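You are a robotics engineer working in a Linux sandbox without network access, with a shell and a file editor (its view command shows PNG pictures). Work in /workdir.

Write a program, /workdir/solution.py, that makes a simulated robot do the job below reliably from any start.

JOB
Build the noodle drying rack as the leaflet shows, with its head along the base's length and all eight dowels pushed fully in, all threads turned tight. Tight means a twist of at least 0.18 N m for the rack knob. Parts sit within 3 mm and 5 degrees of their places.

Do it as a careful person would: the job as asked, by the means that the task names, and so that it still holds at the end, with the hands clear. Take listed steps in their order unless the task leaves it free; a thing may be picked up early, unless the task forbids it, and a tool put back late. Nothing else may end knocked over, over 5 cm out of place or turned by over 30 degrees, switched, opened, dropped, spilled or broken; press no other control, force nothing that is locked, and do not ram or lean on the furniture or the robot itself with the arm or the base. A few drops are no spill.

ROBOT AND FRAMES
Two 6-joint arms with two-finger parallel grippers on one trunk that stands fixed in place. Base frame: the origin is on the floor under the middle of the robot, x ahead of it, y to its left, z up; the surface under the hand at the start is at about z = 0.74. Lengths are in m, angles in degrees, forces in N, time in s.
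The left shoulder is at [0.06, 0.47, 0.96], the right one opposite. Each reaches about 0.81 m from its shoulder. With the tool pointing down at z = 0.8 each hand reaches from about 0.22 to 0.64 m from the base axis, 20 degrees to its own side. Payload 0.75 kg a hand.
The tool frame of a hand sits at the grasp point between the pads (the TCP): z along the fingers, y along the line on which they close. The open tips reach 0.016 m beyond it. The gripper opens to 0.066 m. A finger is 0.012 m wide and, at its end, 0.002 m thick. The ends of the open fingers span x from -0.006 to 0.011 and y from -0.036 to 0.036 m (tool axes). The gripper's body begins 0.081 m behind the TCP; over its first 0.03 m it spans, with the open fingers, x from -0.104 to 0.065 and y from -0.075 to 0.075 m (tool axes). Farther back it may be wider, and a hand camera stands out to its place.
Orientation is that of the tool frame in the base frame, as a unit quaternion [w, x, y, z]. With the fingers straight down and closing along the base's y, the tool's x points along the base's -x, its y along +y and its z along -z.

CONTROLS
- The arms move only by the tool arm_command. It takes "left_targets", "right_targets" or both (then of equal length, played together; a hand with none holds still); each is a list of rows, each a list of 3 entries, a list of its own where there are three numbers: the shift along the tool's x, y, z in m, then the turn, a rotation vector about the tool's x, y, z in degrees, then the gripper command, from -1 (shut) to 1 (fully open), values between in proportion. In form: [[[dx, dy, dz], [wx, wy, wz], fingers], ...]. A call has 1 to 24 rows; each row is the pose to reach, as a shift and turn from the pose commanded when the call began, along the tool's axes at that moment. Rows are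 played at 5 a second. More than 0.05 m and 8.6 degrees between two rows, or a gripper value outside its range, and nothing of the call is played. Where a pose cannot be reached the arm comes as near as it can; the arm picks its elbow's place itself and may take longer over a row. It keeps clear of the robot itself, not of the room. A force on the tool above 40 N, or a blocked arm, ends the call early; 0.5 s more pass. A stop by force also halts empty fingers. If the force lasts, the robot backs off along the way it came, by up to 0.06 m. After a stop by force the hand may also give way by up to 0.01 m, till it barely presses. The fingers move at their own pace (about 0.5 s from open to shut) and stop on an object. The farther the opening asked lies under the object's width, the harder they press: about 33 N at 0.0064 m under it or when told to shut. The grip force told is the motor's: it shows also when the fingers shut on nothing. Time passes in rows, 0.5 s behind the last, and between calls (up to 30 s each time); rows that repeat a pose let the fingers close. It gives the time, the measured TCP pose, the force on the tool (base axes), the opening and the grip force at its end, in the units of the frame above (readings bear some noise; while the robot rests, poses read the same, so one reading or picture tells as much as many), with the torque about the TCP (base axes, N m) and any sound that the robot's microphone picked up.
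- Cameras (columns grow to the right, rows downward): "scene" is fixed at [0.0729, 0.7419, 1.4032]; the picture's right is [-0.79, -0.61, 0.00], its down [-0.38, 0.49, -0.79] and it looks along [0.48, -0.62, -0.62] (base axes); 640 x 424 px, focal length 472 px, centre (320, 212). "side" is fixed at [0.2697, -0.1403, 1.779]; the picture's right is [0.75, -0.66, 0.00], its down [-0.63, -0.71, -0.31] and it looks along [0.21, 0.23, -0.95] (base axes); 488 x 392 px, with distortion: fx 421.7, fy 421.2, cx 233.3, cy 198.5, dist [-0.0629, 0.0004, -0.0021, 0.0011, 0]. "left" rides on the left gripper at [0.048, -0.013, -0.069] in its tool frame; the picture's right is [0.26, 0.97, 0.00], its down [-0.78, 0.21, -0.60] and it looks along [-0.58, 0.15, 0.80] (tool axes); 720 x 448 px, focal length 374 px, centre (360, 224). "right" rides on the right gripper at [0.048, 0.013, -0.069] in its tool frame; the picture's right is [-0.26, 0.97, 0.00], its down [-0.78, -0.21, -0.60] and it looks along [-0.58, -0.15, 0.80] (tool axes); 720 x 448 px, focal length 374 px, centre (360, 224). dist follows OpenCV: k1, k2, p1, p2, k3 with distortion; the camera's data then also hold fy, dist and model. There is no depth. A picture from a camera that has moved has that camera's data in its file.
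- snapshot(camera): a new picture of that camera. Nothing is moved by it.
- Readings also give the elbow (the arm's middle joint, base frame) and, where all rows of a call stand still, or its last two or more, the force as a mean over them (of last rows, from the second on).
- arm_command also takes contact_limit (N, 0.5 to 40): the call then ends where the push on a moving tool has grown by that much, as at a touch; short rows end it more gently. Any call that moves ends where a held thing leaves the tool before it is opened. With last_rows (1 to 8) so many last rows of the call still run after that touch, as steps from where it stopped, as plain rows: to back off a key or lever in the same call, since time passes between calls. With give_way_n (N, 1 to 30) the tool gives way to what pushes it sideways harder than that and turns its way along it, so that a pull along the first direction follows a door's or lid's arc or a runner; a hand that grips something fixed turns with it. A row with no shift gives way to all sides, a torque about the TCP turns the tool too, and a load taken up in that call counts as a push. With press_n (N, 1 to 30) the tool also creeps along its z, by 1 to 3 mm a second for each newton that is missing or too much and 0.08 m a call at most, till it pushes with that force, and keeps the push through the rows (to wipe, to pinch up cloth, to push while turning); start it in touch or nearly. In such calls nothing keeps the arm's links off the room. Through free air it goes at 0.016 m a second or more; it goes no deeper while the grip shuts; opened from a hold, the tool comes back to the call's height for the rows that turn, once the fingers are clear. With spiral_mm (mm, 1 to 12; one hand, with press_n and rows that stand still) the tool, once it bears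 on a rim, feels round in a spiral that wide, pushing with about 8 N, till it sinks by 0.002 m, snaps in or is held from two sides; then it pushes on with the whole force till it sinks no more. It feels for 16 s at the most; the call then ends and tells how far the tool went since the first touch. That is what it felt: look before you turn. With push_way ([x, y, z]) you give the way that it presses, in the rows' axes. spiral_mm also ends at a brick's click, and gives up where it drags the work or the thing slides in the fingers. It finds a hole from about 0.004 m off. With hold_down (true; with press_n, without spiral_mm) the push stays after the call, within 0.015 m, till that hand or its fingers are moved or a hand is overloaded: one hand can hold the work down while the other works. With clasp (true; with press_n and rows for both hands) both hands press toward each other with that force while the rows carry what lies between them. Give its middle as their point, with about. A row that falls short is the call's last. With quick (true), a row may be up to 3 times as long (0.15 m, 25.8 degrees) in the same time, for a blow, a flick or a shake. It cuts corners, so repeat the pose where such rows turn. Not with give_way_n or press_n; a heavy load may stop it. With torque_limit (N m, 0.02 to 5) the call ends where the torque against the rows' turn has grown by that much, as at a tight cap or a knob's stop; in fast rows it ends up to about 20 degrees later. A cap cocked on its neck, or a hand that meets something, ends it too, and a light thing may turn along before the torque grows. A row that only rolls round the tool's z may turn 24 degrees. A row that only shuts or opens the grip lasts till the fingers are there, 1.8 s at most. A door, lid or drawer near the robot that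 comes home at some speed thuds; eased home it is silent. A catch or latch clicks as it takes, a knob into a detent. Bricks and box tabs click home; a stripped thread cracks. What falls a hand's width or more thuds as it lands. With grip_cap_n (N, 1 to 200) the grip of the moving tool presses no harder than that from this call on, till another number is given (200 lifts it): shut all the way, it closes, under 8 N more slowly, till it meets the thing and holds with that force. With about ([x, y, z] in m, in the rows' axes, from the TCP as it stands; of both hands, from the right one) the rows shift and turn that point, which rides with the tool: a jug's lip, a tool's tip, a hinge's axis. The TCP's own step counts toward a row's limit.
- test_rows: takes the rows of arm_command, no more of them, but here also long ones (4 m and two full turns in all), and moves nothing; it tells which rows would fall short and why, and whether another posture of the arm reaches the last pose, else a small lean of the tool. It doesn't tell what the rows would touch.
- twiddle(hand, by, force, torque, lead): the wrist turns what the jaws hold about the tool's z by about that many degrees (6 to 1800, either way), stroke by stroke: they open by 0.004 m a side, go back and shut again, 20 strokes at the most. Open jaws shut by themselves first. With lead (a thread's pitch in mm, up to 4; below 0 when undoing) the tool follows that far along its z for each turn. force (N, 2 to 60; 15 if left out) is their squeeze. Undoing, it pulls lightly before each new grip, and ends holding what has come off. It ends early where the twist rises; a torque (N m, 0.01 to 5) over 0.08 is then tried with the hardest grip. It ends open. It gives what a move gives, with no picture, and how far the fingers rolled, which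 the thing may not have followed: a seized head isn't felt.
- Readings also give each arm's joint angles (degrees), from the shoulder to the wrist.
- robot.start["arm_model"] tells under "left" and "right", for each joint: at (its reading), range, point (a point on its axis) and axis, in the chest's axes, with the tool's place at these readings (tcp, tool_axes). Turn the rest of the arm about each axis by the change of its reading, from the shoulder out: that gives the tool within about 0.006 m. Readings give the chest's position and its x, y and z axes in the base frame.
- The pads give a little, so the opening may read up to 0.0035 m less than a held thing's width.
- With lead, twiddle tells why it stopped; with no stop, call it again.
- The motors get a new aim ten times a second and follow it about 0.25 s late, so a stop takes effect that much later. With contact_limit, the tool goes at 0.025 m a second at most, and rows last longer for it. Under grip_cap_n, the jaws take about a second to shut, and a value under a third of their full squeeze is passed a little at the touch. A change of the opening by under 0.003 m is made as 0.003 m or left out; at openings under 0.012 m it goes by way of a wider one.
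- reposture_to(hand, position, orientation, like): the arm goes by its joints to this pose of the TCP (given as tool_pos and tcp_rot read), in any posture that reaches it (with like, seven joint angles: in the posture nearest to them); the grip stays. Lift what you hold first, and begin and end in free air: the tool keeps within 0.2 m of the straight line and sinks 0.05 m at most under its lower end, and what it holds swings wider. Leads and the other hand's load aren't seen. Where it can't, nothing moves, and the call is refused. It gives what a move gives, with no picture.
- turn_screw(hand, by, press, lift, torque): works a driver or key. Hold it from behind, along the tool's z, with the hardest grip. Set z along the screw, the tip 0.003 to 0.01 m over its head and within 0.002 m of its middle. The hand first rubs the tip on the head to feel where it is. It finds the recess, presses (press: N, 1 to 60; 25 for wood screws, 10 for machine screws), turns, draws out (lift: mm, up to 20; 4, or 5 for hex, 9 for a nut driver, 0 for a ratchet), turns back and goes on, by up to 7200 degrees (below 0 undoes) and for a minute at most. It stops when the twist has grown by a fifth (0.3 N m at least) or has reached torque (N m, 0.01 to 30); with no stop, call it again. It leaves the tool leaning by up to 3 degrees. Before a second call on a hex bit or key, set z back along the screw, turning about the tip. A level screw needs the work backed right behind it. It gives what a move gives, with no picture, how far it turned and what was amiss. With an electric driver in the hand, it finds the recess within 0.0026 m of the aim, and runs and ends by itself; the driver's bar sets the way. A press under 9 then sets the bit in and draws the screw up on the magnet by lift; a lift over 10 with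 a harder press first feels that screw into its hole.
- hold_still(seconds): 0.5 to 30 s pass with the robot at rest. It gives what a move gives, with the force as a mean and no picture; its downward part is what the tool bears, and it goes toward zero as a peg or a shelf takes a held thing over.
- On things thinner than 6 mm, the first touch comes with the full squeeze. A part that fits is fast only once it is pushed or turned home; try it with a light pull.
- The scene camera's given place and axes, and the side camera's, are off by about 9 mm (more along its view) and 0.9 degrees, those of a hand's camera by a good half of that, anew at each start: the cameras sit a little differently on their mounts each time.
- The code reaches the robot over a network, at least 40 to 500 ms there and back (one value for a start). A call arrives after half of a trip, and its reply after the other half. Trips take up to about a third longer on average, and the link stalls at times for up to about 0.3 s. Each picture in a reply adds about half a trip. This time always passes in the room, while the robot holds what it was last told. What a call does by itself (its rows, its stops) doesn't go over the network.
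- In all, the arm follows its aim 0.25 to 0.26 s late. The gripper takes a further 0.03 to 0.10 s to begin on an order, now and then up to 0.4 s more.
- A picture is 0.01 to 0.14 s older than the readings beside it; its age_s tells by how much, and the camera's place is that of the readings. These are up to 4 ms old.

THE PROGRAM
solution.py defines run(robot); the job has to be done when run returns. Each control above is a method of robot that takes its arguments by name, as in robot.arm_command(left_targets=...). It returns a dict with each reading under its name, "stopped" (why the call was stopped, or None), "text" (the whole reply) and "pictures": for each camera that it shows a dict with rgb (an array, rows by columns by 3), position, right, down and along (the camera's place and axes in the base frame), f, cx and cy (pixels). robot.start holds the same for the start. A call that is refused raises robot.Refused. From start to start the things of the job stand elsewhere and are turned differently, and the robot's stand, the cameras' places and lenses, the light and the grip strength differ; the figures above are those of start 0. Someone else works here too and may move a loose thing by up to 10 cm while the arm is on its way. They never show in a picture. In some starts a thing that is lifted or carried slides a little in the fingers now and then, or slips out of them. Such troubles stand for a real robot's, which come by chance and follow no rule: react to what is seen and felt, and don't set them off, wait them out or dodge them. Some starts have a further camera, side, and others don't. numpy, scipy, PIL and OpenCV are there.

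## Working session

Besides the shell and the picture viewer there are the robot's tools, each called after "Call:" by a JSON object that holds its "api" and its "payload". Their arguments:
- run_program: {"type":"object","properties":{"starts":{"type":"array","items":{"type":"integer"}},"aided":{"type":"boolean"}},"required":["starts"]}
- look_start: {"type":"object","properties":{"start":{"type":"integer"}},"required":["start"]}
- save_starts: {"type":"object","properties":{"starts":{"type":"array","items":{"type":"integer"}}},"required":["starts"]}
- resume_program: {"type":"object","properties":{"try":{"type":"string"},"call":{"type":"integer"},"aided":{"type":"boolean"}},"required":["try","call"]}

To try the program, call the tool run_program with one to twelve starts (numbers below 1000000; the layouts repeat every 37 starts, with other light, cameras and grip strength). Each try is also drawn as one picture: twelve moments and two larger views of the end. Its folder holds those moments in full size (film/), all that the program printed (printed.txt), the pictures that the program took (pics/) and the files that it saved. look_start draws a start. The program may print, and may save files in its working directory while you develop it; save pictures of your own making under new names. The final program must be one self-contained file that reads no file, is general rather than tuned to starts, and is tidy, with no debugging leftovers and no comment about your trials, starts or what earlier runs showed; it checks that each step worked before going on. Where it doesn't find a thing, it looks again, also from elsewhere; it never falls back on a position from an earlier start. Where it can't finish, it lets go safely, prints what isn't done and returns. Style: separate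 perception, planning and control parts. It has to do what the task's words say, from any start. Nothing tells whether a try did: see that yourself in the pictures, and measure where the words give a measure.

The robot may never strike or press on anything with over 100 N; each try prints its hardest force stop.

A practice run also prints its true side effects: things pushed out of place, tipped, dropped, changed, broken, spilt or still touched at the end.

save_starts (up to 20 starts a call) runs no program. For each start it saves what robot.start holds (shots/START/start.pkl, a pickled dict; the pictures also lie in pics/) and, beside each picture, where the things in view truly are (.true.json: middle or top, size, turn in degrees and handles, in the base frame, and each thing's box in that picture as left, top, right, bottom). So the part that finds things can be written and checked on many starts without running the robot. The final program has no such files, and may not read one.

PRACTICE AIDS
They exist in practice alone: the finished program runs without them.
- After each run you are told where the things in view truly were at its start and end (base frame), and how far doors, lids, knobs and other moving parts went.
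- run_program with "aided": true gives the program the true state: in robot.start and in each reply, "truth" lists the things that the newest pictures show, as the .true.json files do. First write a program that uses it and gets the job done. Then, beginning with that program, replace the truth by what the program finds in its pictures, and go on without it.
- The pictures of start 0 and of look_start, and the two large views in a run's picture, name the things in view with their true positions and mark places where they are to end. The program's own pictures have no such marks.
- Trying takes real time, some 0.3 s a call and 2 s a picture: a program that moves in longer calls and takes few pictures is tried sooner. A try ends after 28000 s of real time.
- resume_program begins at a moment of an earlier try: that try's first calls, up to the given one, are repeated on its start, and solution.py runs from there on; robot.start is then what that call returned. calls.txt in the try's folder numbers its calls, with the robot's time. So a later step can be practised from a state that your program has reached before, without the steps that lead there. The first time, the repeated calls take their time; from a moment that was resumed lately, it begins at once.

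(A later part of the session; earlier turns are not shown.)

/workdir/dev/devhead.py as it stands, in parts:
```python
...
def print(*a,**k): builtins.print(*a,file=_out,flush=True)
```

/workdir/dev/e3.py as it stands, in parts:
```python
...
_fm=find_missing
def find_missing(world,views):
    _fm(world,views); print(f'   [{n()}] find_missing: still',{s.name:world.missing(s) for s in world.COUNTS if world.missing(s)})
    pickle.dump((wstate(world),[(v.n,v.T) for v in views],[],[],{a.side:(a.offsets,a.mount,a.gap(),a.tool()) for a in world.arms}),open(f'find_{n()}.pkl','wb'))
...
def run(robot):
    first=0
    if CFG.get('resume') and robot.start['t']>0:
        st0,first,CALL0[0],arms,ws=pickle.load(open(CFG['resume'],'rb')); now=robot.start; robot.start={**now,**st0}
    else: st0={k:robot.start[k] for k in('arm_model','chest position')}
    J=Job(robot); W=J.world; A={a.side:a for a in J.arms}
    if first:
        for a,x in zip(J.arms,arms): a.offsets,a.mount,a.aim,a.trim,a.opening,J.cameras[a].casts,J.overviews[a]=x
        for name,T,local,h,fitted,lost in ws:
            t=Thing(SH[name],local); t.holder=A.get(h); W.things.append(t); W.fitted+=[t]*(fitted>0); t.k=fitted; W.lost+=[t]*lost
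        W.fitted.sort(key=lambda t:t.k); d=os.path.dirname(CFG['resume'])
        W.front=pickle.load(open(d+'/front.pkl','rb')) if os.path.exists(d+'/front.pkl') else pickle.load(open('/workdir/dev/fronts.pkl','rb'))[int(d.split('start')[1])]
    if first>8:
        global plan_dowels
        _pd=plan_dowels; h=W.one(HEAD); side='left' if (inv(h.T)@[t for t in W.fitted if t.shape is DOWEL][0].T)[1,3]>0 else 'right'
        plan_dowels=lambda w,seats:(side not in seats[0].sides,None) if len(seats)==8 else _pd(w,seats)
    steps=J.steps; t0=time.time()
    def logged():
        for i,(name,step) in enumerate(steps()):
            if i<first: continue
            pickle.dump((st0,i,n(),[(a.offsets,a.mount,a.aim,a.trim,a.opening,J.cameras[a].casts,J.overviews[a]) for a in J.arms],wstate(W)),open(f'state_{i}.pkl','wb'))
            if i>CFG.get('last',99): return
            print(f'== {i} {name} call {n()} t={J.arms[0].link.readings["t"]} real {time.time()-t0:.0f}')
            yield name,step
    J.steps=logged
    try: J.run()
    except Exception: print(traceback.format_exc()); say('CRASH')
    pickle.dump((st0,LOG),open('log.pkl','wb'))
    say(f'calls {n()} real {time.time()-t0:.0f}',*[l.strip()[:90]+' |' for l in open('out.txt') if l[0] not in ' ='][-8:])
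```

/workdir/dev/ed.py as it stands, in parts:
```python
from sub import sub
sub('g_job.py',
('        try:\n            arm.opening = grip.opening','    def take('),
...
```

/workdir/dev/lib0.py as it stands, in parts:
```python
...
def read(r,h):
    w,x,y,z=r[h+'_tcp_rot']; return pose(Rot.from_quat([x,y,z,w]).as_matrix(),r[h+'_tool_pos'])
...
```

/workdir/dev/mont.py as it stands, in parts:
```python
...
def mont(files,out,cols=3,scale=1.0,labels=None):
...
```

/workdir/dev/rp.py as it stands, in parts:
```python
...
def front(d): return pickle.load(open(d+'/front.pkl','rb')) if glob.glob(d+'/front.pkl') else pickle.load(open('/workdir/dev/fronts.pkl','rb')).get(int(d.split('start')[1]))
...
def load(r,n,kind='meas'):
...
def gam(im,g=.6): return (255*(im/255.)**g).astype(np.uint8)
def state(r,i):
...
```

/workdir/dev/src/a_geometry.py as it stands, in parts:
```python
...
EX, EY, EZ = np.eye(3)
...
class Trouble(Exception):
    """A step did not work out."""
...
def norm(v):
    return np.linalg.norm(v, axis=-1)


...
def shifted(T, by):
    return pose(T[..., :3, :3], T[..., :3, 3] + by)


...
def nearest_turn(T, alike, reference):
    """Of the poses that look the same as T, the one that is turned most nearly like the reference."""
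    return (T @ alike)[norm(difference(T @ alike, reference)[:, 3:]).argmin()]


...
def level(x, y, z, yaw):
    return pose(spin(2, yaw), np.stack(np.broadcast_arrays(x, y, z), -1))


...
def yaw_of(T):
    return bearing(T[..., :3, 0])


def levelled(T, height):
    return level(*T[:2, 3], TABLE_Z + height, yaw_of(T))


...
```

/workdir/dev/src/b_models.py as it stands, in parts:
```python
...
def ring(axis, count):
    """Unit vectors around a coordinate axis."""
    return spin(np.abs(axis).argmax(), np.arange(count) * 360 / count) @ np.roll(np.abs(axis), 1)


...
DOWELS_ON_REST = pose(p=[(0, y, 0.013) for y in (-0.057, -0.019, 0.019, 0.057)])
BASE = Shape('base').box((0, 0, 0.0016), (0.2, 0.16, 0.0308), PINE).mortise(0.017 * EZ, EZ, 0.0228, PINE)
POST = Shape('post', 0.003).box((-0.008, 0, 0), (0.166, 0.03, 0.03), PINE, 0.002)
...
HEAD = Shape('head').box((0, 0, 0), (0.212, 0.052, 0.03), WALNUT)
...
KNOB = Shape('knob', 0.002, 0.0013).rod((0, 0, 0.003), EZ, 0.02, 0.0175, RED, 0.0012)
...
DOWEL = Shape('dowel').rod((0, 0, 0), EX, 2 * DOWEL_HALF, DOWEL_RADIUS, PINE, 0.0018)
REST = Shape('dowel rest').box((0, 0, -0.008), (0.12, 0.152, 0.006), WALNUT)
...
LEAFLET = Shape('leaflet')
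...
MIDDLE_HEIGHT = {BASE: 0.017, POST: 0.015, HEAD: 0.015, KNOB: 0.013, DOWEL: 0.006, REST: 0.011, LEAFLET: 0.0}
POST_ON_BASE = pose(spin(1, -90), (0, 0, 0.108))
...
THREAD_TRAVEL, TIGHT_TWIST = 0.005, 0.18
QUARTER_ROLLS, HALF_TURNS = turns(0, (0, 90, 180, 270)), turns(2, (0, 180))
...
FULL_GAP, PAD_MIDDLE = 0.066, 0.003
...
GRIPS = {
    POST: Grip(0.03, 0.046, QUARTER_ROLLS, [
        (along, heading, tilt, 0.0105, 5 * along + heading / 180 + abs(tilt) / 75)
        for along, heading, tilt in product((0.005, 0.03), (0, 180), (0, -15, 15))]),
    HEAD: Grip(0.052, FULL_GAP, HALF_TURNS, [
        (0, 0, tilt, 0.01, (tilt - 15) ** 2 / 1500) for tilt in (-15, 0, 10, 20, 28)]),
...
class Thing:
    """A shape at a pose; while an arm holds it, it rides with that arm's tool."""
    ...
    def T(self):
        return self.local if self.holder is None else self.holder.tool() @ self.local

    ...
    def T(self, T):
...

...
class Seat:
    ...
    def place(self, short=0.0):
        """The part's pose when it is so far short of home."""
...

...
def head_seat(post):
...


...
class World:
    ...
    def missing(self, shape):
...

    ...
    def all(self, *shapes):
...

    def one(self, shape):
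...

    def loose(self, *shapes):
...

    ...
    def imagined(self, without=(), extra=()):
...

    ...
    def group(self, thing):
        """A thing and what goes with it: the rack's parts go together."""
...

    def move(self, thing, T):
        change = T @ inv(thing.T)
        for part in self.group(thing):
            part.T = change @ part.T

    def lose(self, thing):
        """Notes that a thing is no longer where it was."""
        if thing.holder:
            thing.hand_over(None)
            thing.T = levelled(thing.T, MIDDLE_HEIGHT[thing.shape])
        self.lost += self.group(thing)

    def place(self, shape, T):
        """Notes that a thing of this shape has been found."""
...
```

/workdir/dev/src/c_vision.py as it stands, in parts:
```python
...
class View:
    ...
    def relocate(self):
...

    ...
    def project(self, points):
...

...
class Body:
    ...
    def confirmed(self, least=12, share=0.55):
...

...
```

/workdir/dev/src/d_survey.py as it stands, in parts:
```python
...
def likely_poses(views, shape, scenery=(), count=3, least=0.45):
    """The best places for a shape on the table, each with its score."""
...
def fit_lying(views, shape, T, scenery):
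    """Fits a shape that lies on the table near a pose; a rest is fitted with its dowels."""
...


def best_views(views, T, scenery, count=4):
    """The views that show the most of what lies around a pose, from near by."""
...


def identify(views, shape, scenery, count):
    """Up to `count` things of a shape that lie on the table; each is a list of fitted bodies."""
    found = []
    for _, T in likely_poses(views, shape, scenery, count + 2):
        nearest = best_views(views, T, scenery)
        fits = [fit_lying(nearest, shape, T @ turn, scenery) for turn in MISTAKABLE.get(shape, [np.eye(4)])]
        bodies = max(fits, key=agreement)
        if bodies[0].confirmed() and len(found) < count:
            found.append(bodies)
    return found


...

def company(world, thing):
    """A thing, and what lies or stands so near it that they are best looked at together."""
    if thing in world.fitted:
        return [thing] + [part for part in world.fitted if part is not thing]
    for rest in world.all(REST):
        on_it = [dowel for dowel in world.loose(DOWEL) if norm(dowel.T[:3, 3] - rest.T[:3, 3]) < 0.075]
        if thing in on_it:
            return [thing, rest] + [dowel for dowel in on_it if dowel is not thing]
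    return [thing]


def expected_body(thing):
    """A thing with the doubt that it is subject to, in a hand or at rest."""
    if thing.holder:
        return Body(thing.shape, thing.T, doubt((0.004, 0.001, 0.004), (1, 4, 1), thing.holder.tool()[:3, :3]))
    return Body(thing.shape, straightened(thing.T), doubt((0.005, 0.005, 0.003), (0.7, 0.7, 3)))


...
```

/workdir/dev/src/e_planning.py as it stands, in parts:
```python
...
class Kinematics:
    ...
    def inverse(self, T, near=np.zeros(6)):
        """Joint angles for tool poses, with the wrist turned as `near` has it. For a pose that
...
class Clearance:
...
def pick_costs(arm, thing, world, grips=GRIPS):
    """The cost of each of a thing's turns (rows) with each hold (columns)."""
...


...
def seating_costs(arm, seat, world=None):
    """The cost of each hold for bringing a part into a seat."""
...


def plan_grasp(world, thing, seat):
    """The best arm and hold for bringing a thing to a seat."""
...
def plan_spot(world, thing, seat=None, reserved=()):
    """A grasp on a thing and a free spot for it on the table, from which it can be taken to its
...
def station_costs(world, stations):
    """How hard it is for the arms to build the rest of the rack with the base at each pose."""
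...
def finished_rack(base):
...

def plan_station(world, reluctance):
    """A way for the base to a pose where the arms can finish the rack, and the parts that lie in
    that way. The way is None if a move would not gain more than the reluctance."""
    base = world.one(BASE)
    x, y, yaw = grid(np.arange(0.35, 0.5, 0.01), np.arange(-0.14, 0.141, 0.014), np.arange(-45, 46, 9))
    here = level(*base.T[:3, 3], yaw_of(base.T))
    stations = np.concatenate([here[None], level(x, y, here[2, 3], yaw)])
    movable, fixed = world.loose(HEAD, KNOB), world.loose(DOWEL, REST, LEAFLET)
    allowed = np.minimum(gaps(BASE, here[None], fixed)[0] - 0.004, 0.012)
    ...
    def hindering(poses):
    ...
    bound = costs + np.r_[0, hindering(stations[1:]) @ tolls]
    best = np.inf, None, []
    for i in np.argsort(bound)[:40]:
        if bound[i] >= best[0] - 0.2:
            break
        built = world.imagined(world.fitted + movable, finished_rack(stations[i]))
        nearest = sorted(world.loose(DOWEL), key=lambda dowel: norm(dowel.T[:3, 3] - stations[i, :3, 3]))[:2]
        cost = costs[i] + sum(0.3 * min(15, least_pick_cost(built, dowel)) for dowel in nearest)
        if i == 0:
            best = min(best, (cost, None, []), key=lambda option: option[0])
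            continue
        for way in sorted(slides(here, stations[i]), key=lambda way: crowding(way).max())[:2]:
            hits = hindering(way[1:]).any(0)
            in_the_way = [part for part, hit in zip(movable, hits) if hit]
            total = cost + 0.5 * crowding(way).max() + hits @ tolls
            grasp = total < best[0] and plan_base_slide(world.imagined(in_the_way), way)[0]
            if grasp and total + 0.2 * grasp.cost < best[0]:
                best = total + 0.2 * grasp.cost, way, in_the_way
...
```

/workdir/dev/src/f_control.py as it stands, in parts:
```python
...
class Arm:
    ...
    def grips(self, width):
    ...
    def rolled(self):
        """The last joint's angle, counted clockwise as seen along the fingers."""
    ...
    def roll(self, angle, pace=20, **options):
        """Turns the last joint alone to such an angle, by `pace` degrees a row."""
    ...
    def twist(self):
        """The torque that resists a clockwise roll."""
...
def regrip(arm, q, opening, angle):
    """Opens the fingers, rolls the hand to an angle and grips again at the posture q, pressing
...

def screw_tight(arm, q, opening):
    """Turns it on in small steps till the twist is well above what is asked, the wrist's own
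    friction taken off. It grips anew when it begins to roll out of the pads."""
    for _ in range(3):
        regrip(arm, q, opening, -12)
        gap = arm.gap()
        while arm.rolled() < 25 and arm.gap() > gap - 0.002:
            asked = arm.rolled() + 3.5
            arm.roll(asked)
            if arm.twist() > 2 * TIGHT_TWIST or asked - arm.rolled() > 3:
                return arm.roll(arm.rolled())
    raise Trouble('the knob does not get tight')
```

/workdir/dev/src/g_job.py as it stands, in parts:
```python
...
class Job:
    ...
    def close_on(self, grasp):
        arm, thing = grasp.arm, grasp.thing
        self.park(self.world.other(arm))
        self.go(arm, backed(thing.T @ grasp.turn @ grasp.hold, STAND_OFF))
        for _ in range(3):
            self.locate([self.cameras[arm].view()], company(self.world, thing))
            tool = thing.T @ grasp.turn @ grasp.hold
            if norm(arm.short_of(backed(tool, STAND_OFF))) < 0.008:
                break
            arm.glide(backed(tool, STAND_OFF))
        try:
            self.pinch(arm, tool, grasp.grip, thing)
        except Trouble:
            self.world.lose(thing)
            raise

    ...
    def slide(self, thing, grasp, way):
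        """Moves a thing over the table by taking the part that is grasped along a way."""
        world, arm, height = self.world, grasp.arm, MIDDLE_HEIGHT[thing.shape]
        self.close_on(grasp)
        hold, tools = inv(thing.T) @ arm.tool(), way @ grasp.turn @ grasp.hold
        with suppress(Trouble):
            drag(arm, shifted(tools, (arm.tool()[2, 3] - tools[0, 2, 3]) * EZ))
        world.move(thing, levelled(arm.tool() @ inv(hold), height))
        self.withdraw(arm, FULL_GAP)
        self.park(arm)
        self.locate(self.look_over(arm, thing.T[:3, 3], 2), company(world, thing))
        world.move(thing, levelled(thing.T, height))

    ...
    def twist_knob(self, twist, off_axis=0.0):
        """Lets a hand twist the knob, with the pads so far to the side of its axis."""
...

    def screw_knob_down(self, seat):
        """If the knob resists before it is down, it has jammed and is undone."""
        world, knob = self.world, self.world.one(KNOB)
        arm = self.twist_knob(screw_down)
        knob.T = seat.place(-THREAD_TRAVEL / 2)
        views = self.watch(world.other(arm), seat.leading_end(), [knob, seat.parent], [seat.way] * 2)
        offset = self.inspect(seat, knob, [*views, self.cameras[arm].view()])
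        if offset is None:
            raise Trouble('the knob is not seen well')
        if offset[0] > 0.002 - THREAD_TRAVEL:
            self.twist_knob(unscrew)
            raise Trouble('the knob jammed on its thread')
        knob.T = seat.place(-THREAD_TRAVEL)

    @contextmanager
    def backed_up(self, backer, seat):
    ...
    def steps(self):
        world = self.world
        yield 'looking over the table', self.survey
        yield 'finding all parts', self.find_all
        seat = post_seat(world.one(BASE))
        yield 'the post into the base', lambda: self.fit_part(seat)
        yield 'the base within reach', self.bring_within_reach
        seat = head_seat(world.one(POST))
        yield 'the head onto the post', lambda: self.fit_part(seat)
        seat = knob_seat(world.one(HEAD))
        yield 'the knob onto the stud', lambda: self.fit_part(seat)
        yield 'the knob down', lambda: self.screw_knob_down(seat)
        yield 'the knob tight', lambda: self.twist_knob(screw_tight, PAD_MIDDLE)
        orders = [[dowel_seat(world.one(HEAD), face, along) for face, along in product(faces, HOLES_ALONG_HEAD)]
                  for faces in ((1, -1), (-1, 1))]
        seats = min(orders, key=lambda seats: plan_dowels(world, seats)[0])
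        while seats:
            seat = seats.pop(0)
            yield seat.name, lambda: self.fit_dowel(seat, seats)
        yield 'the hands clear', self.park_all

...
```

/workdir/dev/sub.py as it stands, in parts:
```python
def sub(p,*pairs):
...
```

```bash
cd /workdir/dev; sed -n 1,224p src/e_planning.py
```

```text
# ================================================================================ planning

class Kinematics:
    """A six-joint arm with a spherical wrist, measured from the robot's arm model."""
    USED = [0, 1, 3, 4, 5, 6]
    STRAIGHTEST_ELBOW = 19.0

    def __init__(self, start, side):
        model = start['arm_model'][side]
        chest = np.array(start['chest position'])
        points = np.array(model['point'])[self.USED] + chest
        upper = points[2] - points[1]
        self.shoulder = points[1]
        self.sense = np.sign(model['axis'][0][2])
        self.upper, self.fore = norm(upper), norm(points[4] - points[2])
        self.hand = norm(np.array(model['tcp']) + chest - points[4])
        ahead = spin(2, self.sense * model['at'][0]) @ EX
        self.crank = np.degrees(np.arctan2(upper @ ahead, upper[2])) - model['at'][1]
        self.limits = np.array(model['range'], float)[self.USED]
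        self.limits[2] = self.STRAIGHTEST_ELBOW, 150.0

    def chain(self, q):
        """The tool's pose, the elbow and the wrist."""
        q = np.moveaxis(np.asarray(q, float), -1, 0)
        waist = spin(2, self.sense * q[0])
        elbow = self.shoulder + self.upper * (waist @ spin(1, q[1] + self.crank))[..., 2]
        R = waist @ spin(1, q[1] + q[2])
        wrist = elbow + self.fore * R[..., 2]
        R = R @ spin(2, self.sense * q[3]) @ spin(1, q[4]) @ spin(2, self.sense * q[5])
        return pose(R, wrist + self.hand * R[..., 2]), elbow, wrist

    def forward(self, q):
        return self.chain(q)[0]

    def inverse(self, T, near=np.zeros(6)):
        """Joint angles for tool poses, with the wrist turned as `near` has it. For a pose that
        is too far the arm is stretched straight, which lies outside the limits."""
        w = T[..., :3, 3] - self.hand * T[..., :3, 2] - self.shoulder
        cosine = np.clip((dot(w, w) - self.upper ** 2 - self.fore ** 2) / (2 * self.upper * self.fore), -1, 1)
        bend = np.arccos(cosine)
        lift = np.arctan2(norm(w[..., :2]), w[..., 2]) - np.arctan2(
            self.fore * np.sin(bend), self.upper + self.fore * cosine)
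        M = np.swapaxes(spin(2, bearing(w)) @ spin(1, np.degrees(lift + bend)), -1, -2) @ T[..., :3, :3]
        twist = wrap(self.sense * bearing(M[..., :2, 2]) - near[3])
        flip = np.abs(twist) > 90
        roll = self.sense * bearing(M[..., 2, :2] * [-1, 1]) + 180 * flip
        return np.stack([self.sense * bearing(w), np.degrees(lift) - self.crank, np.degrees(bend) + self.crank,
                         near[3] + wrap(twist, 180), angle_between(M[..., 2], EZ) * np.where(flip, -1, 1),
                         near[5] + wrap(roll - near[5])], -1)

    def room(self, q):
        """Degrees left to the nearest joint limit."""
        return np.minimum(q - self.limits[:, 0], self.limits[:, 1] - q).min(-1)

    def strain(self, q):
        """A cost that grows toward a stretched elbow, a straight wrist and the joint limits."""
        room = self.room(q)
        short = [(50 - q[..., 2]) / 15, (22 - np.abs(q[..., 4])) / 10, (15 - room) / 10,
                 (np.abs(q[..., 3]) - 60) / 20, (np.abs(q[..., 5]) - 110) / 50]
        return np.where(room > 2, (np.maximum(short, 0) ** 2).sum(0), np.inf)

    def jacobian(self, q):
        """The TCP's shift and turn (six columns) for a degree of each joint (six rows)."""
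        return difference(self.forward(q + 0.01 * np.eye(6)), self.forward(q)) / 0.01

    def overhang(self, q):
        """A measure of the weight that the shoulder bears."""
        T, elbow, wrist = self.chain(q)
        out = spin(2, self.sense * q[0]) @ EX
        return (0.85 * elbow + 0.95 * wrist + 0.45 * T[:3, 3] - 2.25 * self.shoulder) @ out

    def balls(self, q, carried):
        """The centres and radii of spheres that cover the arm and the spheres that its tool carries."""
        T, elbow, wrist = self.chain(q)
        links = [self.shoulder + (elbow - self.shoulder) * s for s in (0.6, 0.8, 1)]
        links += [elbow + (wrist - elbow) * s for s in (0.17, 0.34, 0.51, 0.68, 0.85)]
        radii = np.r_[[0.065] * 3, [0.045] * 5, carried[:, 3]]
        return np.concatenate([np.stack(links, -2), apply(T, carried[:, :3])], -2), radii


DECK = ((-0.5, -0.7, 0.0), (0.19, 0.7, 0.85))
PILLAR = ((-0.5, -0.2, 0.0), (0.0, 0.2, 2.0))
SIDE_BOUNDS = [((-1, 0.73, 0), (2, 2, 2)), ((-1, -2, 0), (2, -0.73, 2))]


class Clearance:
    """Tells for joint angles how far an arm, with its load, stays from everything else."""
    FAR = 0.045

    def __init__(self, arm, world, gap=None, loaded=True, alone=False):
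        self.kin = arm.kin
        self.carried = self.cover(arm, world, gap, loaded)
        boxes = [(np.eye(4), box) for box in (DECK, PILLAR, *SIDE_BOUNDS, *world.keep_out())]
        boxes += [(inv(thing.T), box) for thing in world.things if thing.holder is None for box in thing.shape.boxes]
        self.frames = np.array([frame for frame, _ in boxes])
        corners = np.array([box for _, box in boxes], float)
        self.centres, self.halves = corners.mean(1), (corners[:, 1] - corners[:, 0]) / 2
        outlines = apply(inv(self.frames), self.centres[:, None] + SIGNS * self.halves[:, None])
        self.lows, self.highs = outlines.min(1), outlines.max(1)
        other = world.other(arm)
        self.other = None if alone else other.kin.balls(other.joints(), self.cover(other, world, None, True))

    @staticmethod
    def cover(arm, world, gap, loaded):
        balls = [hand_balls(arm.gap() if gap is None else gap, arm.side)]
        for thing in world.things:
            if loaded and thing.holder is arm:
                load = thing.shape.balls()
                balls.append(np.c_[apply(thing.local, load[:, :3]), load[:, 3]])
        return np.vstack(balls)

    def lowest(self, q):
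        centres, radii = self.kin.balls(np.array(q), self.carried)
        return (centres[..., 2] - radii).min()

    def __call__(self, q, floor=TABLE_Z):
        centres, radii = self.kin.balls(np.atleast_2d(q), self.carried)
        free = np.minimum(centres[..., 2] - floor - radii, self.FAR)
        reach = radii[:, None] + self.FAR
        near = ((centres.min(0) - reach < self.highs[:, None]) & (centres.max(0) + reach > self.lows[:, None])).all(-1)
        for k in np.flatnonzero(near.any(1)):
            beyond = np.abs(apply(self.frames[k], centres[:, near[k]]) - self.centres[k]) - self.halves[k]
            apart = norm(np.maximum(beyond, 0)) + np.minimum(beyond.max(-1), 0)
            free[:, near[k]] = np.minimum(free[:, near[k]], apart - radii[near[k]])
        if self.other is not None:
            points, (others, sizes) = centres.reshape(-1, 3), self.other
            squared = dot(points, points)[:, None] - 2 * points @ others.T + dot(others, others)
            apart = (np.sqrt(np.maximum(squared, 0)) - sizes).min(1) - 0.012
            free = np.minimum(free, apart.reshape(free.shape) - radii)
        return free.min(-1)


def rate(arm, poses, clearance=None, least=0.002, wanted=0.01):
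    """A cost for each tool pose; infinite where the arm cannot take it or would touch something."""
    q = arm.kin.inverse(poses.reshape(-1, 4, 4))
    cost = arm.kin.strain(q - arm.offsets)
    usable = np.flatnonzero(np.isfinite(cost)) if clearance else []
    for i in range(0, len(usable), 200):
        k = usable[i:i + 200]
        free = clearance(q[k])
        cost[k] += np.where(free < least, np.inf, 2 * np.maximum(wanted - free, 0) / (wanted - least))
    return cost.reshape(poses.shape[:-2])


SWEEP_PER_DEGREE = np.radians([0.75, 0.75, 0.5, 0.22, 0.28, 0.13])


def ways_out(arm, q):
    """Postures in which the tool has been drawn back, raised, or both."""
    tool = arm.kin.forward(q)
    behind = unit(tool[:3, 2] * (1, 1, 0) - tool[:3, 0] * (1, 1, 0))
    back, up = grid((0, 0.05, 0.11), (0, 0.05, 0.11, 0.2))
    return arm.kin.inverse(shifted(tool, np.outer(up, EZ) - np.outer(back, behind))[1:], q)


def plan_route(arm, clearance, goal):
    """Corner postures of a free way to the goal, found in a lazily checked road map. It stays
    above the height of loose things, since they may have been moved."""
    start, wanted = arm.joints(), 0.025
    floor = np.clip(clearance.lowest([start, goal]) - 0.012, TABLE_Z, TABLE_Z + 0.03)
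    ends = clearance([start, goal], floor) - 0.003

    def free(q):
        near_ends = [end + 0.08 * norm((q - at) * SWEEP_PER_DEGREE) for end, at in zip(ends, (start, goal))]
        return clearance(q, floor) > np.minimum(np.minimum(*near_ends), wanted)

    def passable(a, b):
        return free(np.linspace(a, b, int(norm((b - a) * SWEEP_PER_DEGREE) / 0.012) + 2)).all()

    if passable(start, goal):
        return [goal]
    random = np.random.default_rng(0)
    exits = np.vstack([ways_out(arm, start), ways_out(arm, goal), park_posture(arm)])
    for count, wanted in ((30, wanted), (200, wanted), (300, wanted / 2)):
        between = start + (goal - start) * np.clip(random.uniform(-0.3, 1.3, (count, 1)), 0, 1)
        nodes = np.vstack([exits, between + random.uniform(0.1, 1.2, (count, 1)) * random.normal(
            (0, -12, 0, 0, 0, 0), (18, 15, 20, 15, 20, 15), (count, 6))])
        nodes = np.vstack([start, goal, nodes[(arm.kin.room(nodes - arm.offsets) > 3) & free(nodes)]])
        lengths = norm((nodes[:, None] - nodes) * SWEEP_PER_DEGREE) + 0.05
        checked = set()
        for _ in range(100 + count):
            before = dijkstra(lengths, indices=1, return_predecessors=True)[1]
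            if before[0] < 0:
                break
            way = [0]
            while way[-1] != 1:
                way.append(before[way[-1]])
            for a, b in zip(way, way[1:]):
                if (a, b) not in checked and not passable(nodes[a], nodes[b]):
                    lengths[[node for node in (a, b) if node > 1]] += 0.03
                    lengths[a, b] = lengths[b, a] = np.inf
                    break
                checked.add((a, b))
            else:
                return list(nodes[way[1:]])
    raise NoPlan(f'the {arm.side} arm finds no free way')


def park_posture(arm):
    return np.array([arm.kin.sense * np.sign(arm.kin.shoulder[1]) * 8, -25, 105, 0, 85, 0])


def view_poses(arm, centre, heading, dip, distance, angle, lean):
    """Tool poses from which the hand's camera sees a point, `angle` off the fingers' direction."""
    R = hand_axes(heading, 90 - dip - angle, lean)
    sight = unit(spin(1, -angle) @ EZ - 8 * arm.mount[1, 3] * EY)
    offset = sight * np.asarray(distance)[..., None] + arm.mount[:3, 3]
    return pose(R, centre - (R @ offset[..., None])[..., 0])


def plan_overviews(arm, world, centre, count, taken=()):
    """Postures that look at a point of the table and differ, as much as they can, from one
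    another and from those already taken."""
    poses = view_poses(arm, centre, *grid(np.arange(-100, 101, 20), (40, 55, 70, 85), (0.3, 0.35, 0.4),
                                          (24, 30), (-25, 0, 25)))
    q = arm.kin.inverse(poses[rate(arm, poses, Clearance(arm, world, FULL_GAP), 0.03, 0.04) < 1.5])
    if not len(q):
        return []

    def apart(others):
        return norm((q - np.array(others)[:, None]) / (0.5, 0.7, 1, 1, 1, 2))

    chosen = [] if len(taken) else [q[apart(q).mean(0).argmin()]]
    while len(chosen) < count:
```

```bash
cd /workdir/dev; export OMP_NUM_THREADS=1; cat > t32.py <<'EOF'
from rp import *
W=state('41:33',4); head=W.one(HEAD); seat=head_seat(W.one(POST))
for t in W.things:
    if t.shape is not DOWEL: print(t.name,t.T[:3,3].round(3),round(float(yaw_of(t.T))), (t.T[:3,2]).round(3))
print('front',W.front[:3,3])
for a in W.arms:
    print(a.side,a.offsets.round(1)); print(' pick',pick_costs(a,head,W).round(1).tolist()); print(' seat',seating_costs(a,seat,W).round(1), seating_costs(a,seat).round(1))
    g=GRIPS[HEAD]; tools=(seat.place()@seat.alike)[:,None]@g.holds
    print(a.kin.inverse(tools).round(0)[:,:, :].reshape(-1,6)[[0,2,4,5,7,9]])
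b=W.one(BASE)
print(station_costs(W,np.array([levelled(b.T,0.017),level(0.38,0.07,0.757,0)])))
print(plan_station(W,1.5)[0])
EOF
python t32.py
```

```text
base [0.38  0.054 0.757] 9 [-0. -0.  1.]
leaflet [0.72  0.092 0.74 ] 4 [0. 0. 1.]
dowel rest [ 0.547 -0.193  0.751] 80 [0. 0. 1.]
dowel rest [0.548 0.35  0.751] 121 [0. 0. 1.]
head [ 0.345 -0.178  0.755] 100 [0. 0. 1.]
post [0.38  0.054 0.865] 9 [-0.989 -0.151  0.   ]
knob [ 0.592 -0.071  0.753] 0 [0. 0. 1.]
front [0.274 0.    0.74 ]
left [-1.   0.  -0.   0.4  1.5 -0.1]
 pick [[inf, inf, inf, inf, inf], [inf, inf, inf, inf, inf]]
 seat [0.  0.5 0.  0.  0. ] [0.  0.5 0.  0.  0. ]
[[  47.   45.   41.   13.  103.   58.]
 [  56.   32.   62.   -9.   81.   65.]
 [  62.   28.   74.  -28.   71.   78.]
 [  58.   30.   67.  -14.   77. -111.]
 [  49.   41.   47.    9.   97. -121.]
 [  44.   55.   24.   25.  117. -119.]]
right [ 0.  -0.1 -0.1  2.  -1.9 -0.3]
 pick [[1.3, 0.6, 0.7, 0.9, 1.1], [1.3, 0.8, 1.2, 1.6, 2.0]]
 seat [inf inf inf inf inf] [inf inf inf inf inf]
[[  55.   62.   11.   12.  116.   51.]
 [  61.   60.   11.   -8.  102.   50.]
 [  66.   47.   40.  -24.   78.   59.]
 [  63.   60.   11.  -12.   99. -129.]
 [  56.   61.   11.    8.  114. -129.]
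 [  53.   64.   11.   23.  123. -127.]]
[3.263 3.   ]
None
```

```bash
cd /workdir/dev; export OMP_NUM_THREADS=1; cat > t33.py <<'EOF'
from rp import *
ims=[]
for r,n in (('41:26',262),('41:26',308),('41:26',259)):
    W,V,th,H=load(r,n); k=W.one(KNOB)
    for v in V[:2]:
        c=v.project(k.T[:3,3]).astype(int); im=np.clip(v.rgb,0,255).astype(np.uint8)
        im=np.pad(im,((100,100),(100,100),(0,0)))[c[1]:c[1]+200,c[0]:c[0]+200]
        ims.append(cv2.resize(gam(im,.6),None,fx=2,fy=2,interpolation=cv2.INTER_CUBIC))
mont(ims,'/workdir/v/m.jpg',4,1,['']*len(ims))
EOF
python t33.py
```

```text
(no output)
```

View /workdir/v/m.jpg

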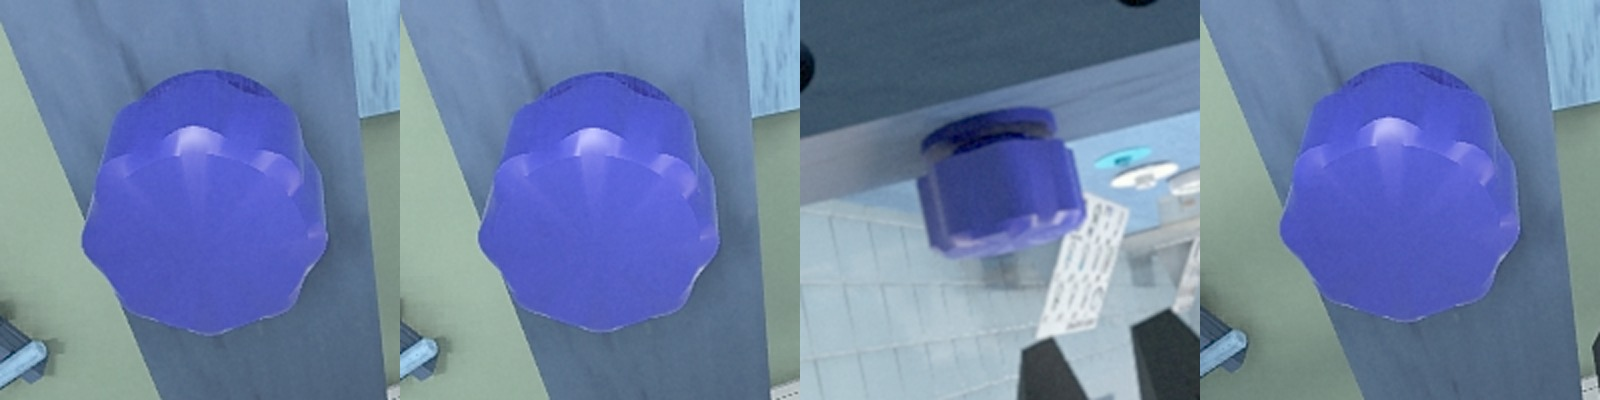

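```bash
cd /workdir/dev; cat sub.py; cat > /tmp/ed2.py <<'EOF'
import sys; sys.path.insert(0,'/workdir/dev')
from sub import sub
p='/workdir/dev/src/f_control.py'
s=open(p).read()
a=s.index('def screw_tight(')
s=s[:a]+'''def screw_tight(arm, q, opening):
    """Turns it on in small steps till the twist is well above what is asked, the wrist's own
    friction taken off. The pads may first slide off the knob's lobes into its hollows."""
    for start in (-12, -27, 3):
        regrip(arm, q, opening, start)
        while arm.rolled() < start + 55 and arm.grips(GRIPS[KNOB].width + 0.002):
            asked = arm.rolled() + 3.5
            arm.roll(asked)
            if arm.twist() > 2 * TIGHT_TWIST or asked - arm.rolled() > 3:
                return arm.roll(arm.rolled())
    raise Trouble('the knob does not get tight')

'''
open(p,'w').write(s)
sub('g_job.py','''    def screw_knob_down(self, seat):
        """If the knob resists before it is down, it has jammed and is undone."""''','''    def tighten_knob(self, seat):
        """Screws the knob down, then tight. If it resists before it is down, it has jammed and is undone."""''',
'''        knob.T = seat.place(-THREAD_TRAVEL)
''','''        knob.T = seat.place(-THREAD_TRAVEL)
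        self.twist_knob(screw_tight, PAD_MIDDLE)
''',
'''        yield 'the knob down', lambda: self.screw_knob_down(seat)
        yield 'the knob tight', lambda: self.twist_knob(screw_tight, PAD_MIDDLE)
''','''        yield 'the knob tight', lambda: self.tighten_knob(seat)
''','company(self.world, thing)','self.world.company(thing)','company(world, thing)','world.company(thing)')
p='/workdir/dev/src/d_survey.py'
s=open(p).read()
a=s.index('def company('); b=s.index('def expected_body(')
s=s[:a]+s[b:]
a=s.index('def find_missing('); b=s.index('def expected_body(')
s=s[:a]+'''def find_on_rest(world, views, rest):
    """Looks for dowels in the places of a rest that are not known to be taken."""
    known = [thing for thing in world.on_rest(rest) if thing not in world.lost]
    scenery = world.scenery([rest, *known])
    body, *dowels = fit_lying(best_views(views, rest.T, scenery), REST, rest.T, scenery)
    for dowel in dowels if body.confirmed() else ():
        T = levelled(dowel.T, MIDDLE_HEIGHT[REST] + DOWELS_ON_REST[0, 2, 3])
        taken = any(norm(thing.T[:3, 3] - T[:3, 3]) < 0.025 for thing in known)
        if dowel.confirmed() and world.missing(DOWEL) and not taken:
            world.place(DOWEL, T)


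def find_missing(world, views):
    """Looks in the views for the things that the world lacks."""
    for shape in world.COUNTS:
        for rest in world.all(REST) if shape is DOWEL else ():
            if world.missing(DOWEL) and rest not in world.lost:
                find_on_rest(world, views, rest)
        if world.missing(shape) and shape is LEAFLET:
            for _, T in likely_poses(views, LEAFLET, world.scenery(), 1, 0.25):
                world.place(LEAFLET, T)
        elif world.missing(shape):
            for body in identify(views, shape, world.scenery(), world.missing(shape)):
                world.place(shape, levelled(body.T, MIDDLE_HEIGHT[shape]))


'''+s[b:]
s=s.replace('''    """Up to `count` things of a shape that lie on the table; each is a list of fitted bodies."""''','''    """Up to `count` things of a shape that lie on the table, as fitted bodies."""''')
s=s.replace('''        bodies = max(fits, key=agreement)
        if bodies[0].confirmed() and len(found) < count:
            found.append(bodies)
''','''        body = max(fits, key=agreement)[0]
        if body.confirmed() and len(found) < count:
            found.append(body)
''').replace('key=agreement)\n\n\n\ndef','key=agreement)\n\n\ndef')
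open(p,'w').write(s)
sub('b_models.py','''    def move(self, thing, T):''','''    def on_rest(self, rest):
        return [dowel for dowel in self.loose(DOWEL) if norm(dowel.T[:3, 3] - rest.T[:3, 3]) < 0.075]

    def company(self, thing):
        """A thing, and what it forms a whole with: the rack so far, or a rest and its dowels."""
        wholes = [self.fitted] + [[rest, *self.on_rest(rest)] for rest in self.all(REST)]
        return [thing] + [part for whole in wholes if thing in whole for part in whole if part is not thing]

    def move(self, thing, T):''','''        self.lost += self.group(thing)
''','''        self.lost += self.company(thing)
''')
sub('e_planning.py','''def plan_station(world, reluctance):''','''def can_be_fitted(world, head, station):
    """Tells whether the head can get onto the post with the base at a pose, if need be by way of a
    free spot between the arms."""
    base, post = finished_rack(station)[:2]
    for plan in (plan_grasp, plan_spot):
        with suppress(NoPlan):
            return bool(plan(world.imagined(world.fitted, [base, post]), head, head_seat(post)))
    return False


def plan_station(world, reluctance):''',
'''        if i == 0:
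            best''','''        for part, clear in zip(movable, reached & ~hindering(stations[i:i + 1])[0] if i else reached):
            if part.shape is HEAD and clear and cost < best[0] and not can_be_fitted(world, part, stations[i]):
                cost += 20
        if i == 0:
            best''')
EOF
python /tmp/ed2.py; sed -i 's/if first>8:/if first>7:/' e3.py; grep -n "company" -r src *.py | grep -v "^t[0-9]"; export OMP_NUM_THREADS=1; cat >> t32.py <<'EOF'
import time; t=time.time(); print(can_be_fitted(W,head,levelled(b.T,.017)),time.time()-t)
t=time.time(); w,it=plan_station(W,2.2); print(w[-1,:2,3],yaw_of(w[-1]),it,time.time()-t)
W=state('41:33',3); b=W.one(BASE); b.T=nearest_turn(b.T,HALF_TURNS,np.eye(4)); W.one(POST).T=b.T@POST_ON_BASE
t=time.time(); w,it=plan_station(W,1.5); print(w[-1,:2,3],yaw_of(w[-1]),it,time.time()-t)
EOF
python t32.py | tail -3
```

```text
def sub(p,*pairs):
    p='/workdir/dev/src/'+p; s=open(p).read()
    for a,b in zip(pairs[::2],pairs[1::2]):
        if isinstance(a,tuple):
            i=s.index(a[0]); j=s.index(a[1],i) if a[1] else len(s); s=s[:i]+b+s[j:]
        else:
            assert s.count(a)==1,(a,s.count(a)); s=s.replace(a,b)
    open(p,'w').write(s)
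src/g_job.py:139:            self.locate([self.cameras[arm].view()], self.world.company(thing))
src/g_job.py:219:        self.locate(self.look_over(arm, thing.T[:3, 3], 2), world.company(thing))
src/b_models.py:333:    def company(self, thing):
src/b_models.py:348:        self.lost += self.company(thing)
False 0.22141432762145996
[0.38 0.07] -5.329070518200752e-15 [] 3.5974740982055664
[0.38 0.07] 0.0 [] 8.074602127075195
```

```bash
cd /workdir/dev; cat > /tmp/ed3.py <<'EOF'
import sys; sys.path.insert(0,'/workdir/dev')
from sub import sub
sub('e_planning.py',('def can_be_fitted(','def plan_station('),'''def relay_cost(world, head, station, margin):
    """With the base within a margin of a pose: the cost of passing the head from one arm to the
    other by a free spot, if no arm can both take it and fit it."""
    base, post = finished_rack(station)[:2]
    then, seat = world.imagined(world.fitted, [base, post]), head_seat(post)
    with suppress(NoPlan):
        plan_grasp(then, head, seat)
        return 0
    with suppress(NoPlan):
        grasp, _ = plan_spot(then, head, seat, [Thing(BASE, shifted(station, margin * n)) for n in ring(EZ, 4)])
        return min(0.2 * grasp.cost, 10)
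    return 20


''',
('        for part, clear in zip(movable','        if i == 0:'),'''        for part, stays in zip(movable, reached & ~(hindering(stations[i:i + 1])[0] & (i > 0))):
            if part.shape is HEAD and stays and cost < best[0]:
                cost += relay_cost(world, part, stations[i], 0.015 * (i > 0))
''')
EOF
python /tmp/ed3.py; sed -i 's/can_be_fitted(W,head,levelled(b.T,.017))/relay_cost(W,head,levelled(b.T,.017),0),relay_cost(W,head,level(.38,.07,.757,0),0),relay_cost(W,head,level(.38,.07,.757,0),0.015)/' t32.py; export OMP_NUM_THREADS=1; python t32.py | tail -3
cat > t34.py <<'EOF'
from rp import *
for a in sys.argv[1:]:
    r,n=a.rsplit(':',1)
    W,V,th,H=load(r,n,'find')
    for v in V: v.relocate()
    lost=list(W.lost); T0=[t.T.copy() for t in lost]
    find_missing(W,V); print(a,len(V),'lost',len(lost),'->',len(W.lost),[(t.T[:3,3]-T[:3,3]).round(4) for t,T in zip(lost,T0)])
    W,V,th,H=load(r,n,'find')
    for t in list(W.lost): W.lose(t)
    lost=list(dict.fromkeys(W.lost)); T0=[t.T.copy() for t in lost]
    find_missing(W,V); print('   with company',len(lost),'->',len(W.lost),[(t.T[:3,3]-T[:3,3]).round(4) for t,T in zip(lost,T0)])
EOF
python t34.py 41:32:380 41:32:384 41:32:419 41:32:456 41:32:461 41:32:528 41:2:438 41:2:443 41:2:474 41:2:511 41:2:515 41:2:583
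```

```text
20 0.989381141985918 20 0.7735350131988525
[0.38  0.084] -5.329070518200752e-15 [] 10.015468835830688
[0.41  0.126] -18.0 [] 10.145678997039795
41:32:380 2 lost 1 -> 0 [array([ 0.003,  0.   , -0.004])]
   with company 3 -> 0 [array([ 0.003,  0.   , -0.004]), array([ 0.002, -0.001, -0.   ]), array([ 0.002, -0.002, -0.001])]
41:32:384 2 lost 1 -> 0 [array([ 0.001,  0.   , -0.004])]
   with company 3 -> 0 [array([ 0.001,  0.   , -0.004]), array([ 0.   , -0.001, -0.   ]), array([-0.001, -0.003, -0.001])]
41:32:419 14 lost 1 -> 0 [array([ 0.001,  0.001, -0.004])]
   with company 3 -> 0 [array([ 0.001,  0.001, -0.004]), array([ 0.001, -0.   , -0.   ]), array([-0.   , -0.002, -0.001])]
41:32:456 2 lost 1 -> 0 [array([ 0.   ,  0.002, -0.004])]
   with company 3 -> 0 [array([ 0.   ,  0.002, -0.004]), array([-0.   ,  0.001, -0.   ]), array([-0.001, -0.001, -0.001])]
41:32:461 2 lost 1 -> 0 [array([ 0.003,  0.002, -0.004])]
   with company 3 -> 0 [array([ 0.003,  0.002, -0.004]), array([ 0.003,  0.001, -0.   ]), array([ 0.001, -0.001, -0.001])]
41:32:528 2 lost 1 -> 0 [array([ 0.001,  0.001, -0.004])]
   with company 3 -> 0 [array([ 0.001,  0.001, -0.004]), array([ 0.001, -0.001, -0.   ]), array([-0.   , -0.002, -0.001])]
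41:2:438 2 lost 1 -> 0 [array([-0.001, -0.001, -0.002])]
   with company 2 -> 0 [array([-0.001, -0.001, -0.002]), array([-0.   ,  0.001, -0.001])]
41:2:443 2 lost 1 -> 0 [array([-0.   , -0.002, -0.002])]
   with company 2 -> 0 [array([-0.   , -0.002, -0.002]), array([ 0.001,  0.   , -0.001])]
41:2:474 14 lost 1 -> 0 [array([ 0.   , -0.002, -0.002])]
   with company 2 -> 0 [array([ 0.   , -0.001, -0.002]), array([ 0.   ,  0.001, -0.001])]
41:2:511 2 lost 1 -> 0 [array([ 0.001, -0.001, -0.002])]
   with company 2 -> 0 [array([ 0.001, -0.001, -0.002]), array([ 0.001,  0.002, -0.001])]
41:2:515 2 lost 1 -> 0 [array([ 0.001, -0.002, -0.002])]
   with company 2 -> 0 [array([ 0.001, -0.002, -0.002]), array([ 0.001,  0.   , -0.001])]
41:2:583 2 lost 1 -> 0 [array([ 0.   , -0.001, -0.002])]
   with company 2 -> 0 [array([ 0.   , -0.001, -0.002]), array([ 0.   ,  0.001, -0.001])]
```

```bash
cd /workdir/dev; export OMP_NUM_THREADS=1; cat off.py | head -70; (SEED=3 python off.py > o1.txt 2>&1 &); cat > t35.py <<'EOF'
from rp import *
for a in sys.argv[1:]:
    r,n=a.rsplit(':',1)
    W,V,th,H=load(r,n,'find')
    for rest in W.all(REST):
        sc=W.scenery([rest,*W.on_rest(rest)]); bv=best_views(V,rest.T,sc)
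        if bv: print(a,[(int(b.matched),int(b.shown)) for b in fit_lying(bv,REST,rest.T,sc)])
EOF
python t35.py 41:32:380 41:32:419 41:32:461 41:2:438 41:2:474 41:2:511
```

```text
# offline run of the planner: perfect arms, true places
exec(open("/workdir/dev/dl.py").read())
import traceback
class Sim(Arm):
    def anchor(s): s.aim=s.q
    def motors(s): return s.q
    def gap(s): return s.g
    def aim_for(s,q,*a): return q
    def grips(s,w): s.g=w; return True
    def send(s,aims,**o):
        N[0]+=1; N[1]+=len(s.spaced(aims)); s.q=s.aim=aims[-1]
        if s.opening: s.g=s.opening
def offline(s):
    global Arm,measure,stand_out,press_between,screw_down,screw_tight,wiggle,N
    st=start(s); R=FakeRobot(st); Arm=Sim; J=Job(R); W=J.world; N=[0,0]; log=[]
    for a in J.arms: a.q=np.array(st[a.side+'_joint angles'])[Kinematics.USED]; a.g=FULL_GAP; a.anchor(); J.cameras[a].view=lambda:0
    W.things=LAY[s]=[Thing(SH[n],T) for n,T in LAYOUTS[s]]
    W.fitted.append(W.one(BASE)); W.front=FRONTS.get(s,level(.25,0,TABLE_Z,0))
    if SEED:
        rnd=np.random.default_rng([SEED,s]); t=W.one([HEAD,HEAD,POST,KNOB,BASE][rnd.integers(5)])
        for _ in range(200):
            T=nudged(t.T,np.r_[rnd.uniform(.04,.1)*spin(2,rnd.uniform(0,360))[:,0],0,0,rnd.uniform(-40,40)])
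            if gaps(t.shape,T[None],[x for x in W.things if x is not t]).min()>.003 and W.overhang(t.shape,T)<0: break
        t.T=T; log.append(f'[{t.name} {T[0,3]:.2f} {T[1,3]:.2f} {yaw_of(T):.0f}]')
    def measure(world,views,things,hands=()):
        B=[Body(t.shape,t.T,np.eye(6)) for t in things]
        for b in B: b.matched=b.shown=50
        return B
    press_between=lambda a,b,way,travel,most:a.glide(shifted(a.tool(),way*travel)); stand_out=lambda *a:0; wiggle=lambda *a:0
    screw_down=screw_tight=lambda *a:0
    J.survey=J.park_all; ins=J.inspect
    J.inspect=lambda seat,part,v:(-THREAD_TRAVEL,0) if part in W.fitted else ins(seat,part,v)
    sa,sl,tk=J.set_aside,J.slide,J.take
    J.set_aside=lambda t,*a:(log.append('aside:'+t.name),sa(t,*a))
    J.slide=lambda t,g,w:(sl(t,g,w),log.append(f'slide{t.name[0]}{g.arm.side[0].upper()}({w[-1,0,3]:.2f},{w[-1,1,3]:.2f},{wrap(yaw_of(t.T),180):.0f})'))
    J.take=lambda g:(log.append(f'{g.thing.name[0]}{g.arm.side[0].upper()}{g.cost:.0f}'),tk(g))
    t0=time.time()
    try:
        for k,(name,step) in enumerate(J.steps()):
            if k<=int(os.environ.get('LAST',99)): step()
    except Trouble as e:
        log.append(f'FAIL {name}: {e}')
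        if len(sys.argv)==2:
            tb=sys.exc_info()[2]; ex=[]
            while tb:
                f=tb.tb_frame; print(f.f_code.co_name,tb.tb_lineno,end=' > '); tb=tb.tb_next
                if f.f_code.co_name=='plan_route': L=f.f_locals; ex=[(L['arm'],L['goal'])]; print(L['start'],L['goal'],L['ends'])
            plot(W,ex)
    print(s,*log,N,f'{time.time()-t0:.0f}s',flush=True)
    return J
import os; SEED=int(os.environ.get('SEED',0)); FRONTS=pickle.load(open('/workdir/dev/fronts.pkl','rb'))
SH={x.name:x for x in World.COUNTS}; LAY={}
LAYOUTS=pickle.load(open('/workdir/dev/layouts.pkl','rb'))
if __name__=='__main__':
    for s in (map(int,sys.argv[1:]) if sys.argv[1:] else range(37)): offline(s)
41:32:380 [(194, 204), (32, 197), (4, 198), (192, 199), (194, 201)]
41:32:380 [(45, 57), (67, 67), (29, 30), (29, 30), (7, 8)]
41:32:419 [(356, 381), (24, 402), (12, 409), (380, 394), (368, 373)]
41:32:419 [(206, 233), (284, 292), (295, 302), (296, 301), (298, 310)]
41:32:461 [(143, 151), (32, 205), (3, 204), (202, 204), (203, 206)]
41:2:438 [(183, 186), (173, 173), (5, 184), (11, 206), (8, 204)]
41:2:474 [(323, 347), (347, 355), (28, 376), (15, 382), (18, 380)]
41:2:474 [(255, 320), (301, 320), (348, 351), (376, 380), (320, 325)]
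41:2:511 [(149, 175), (199, 202), (25, 205), (10, 203), (8, 185)]
```

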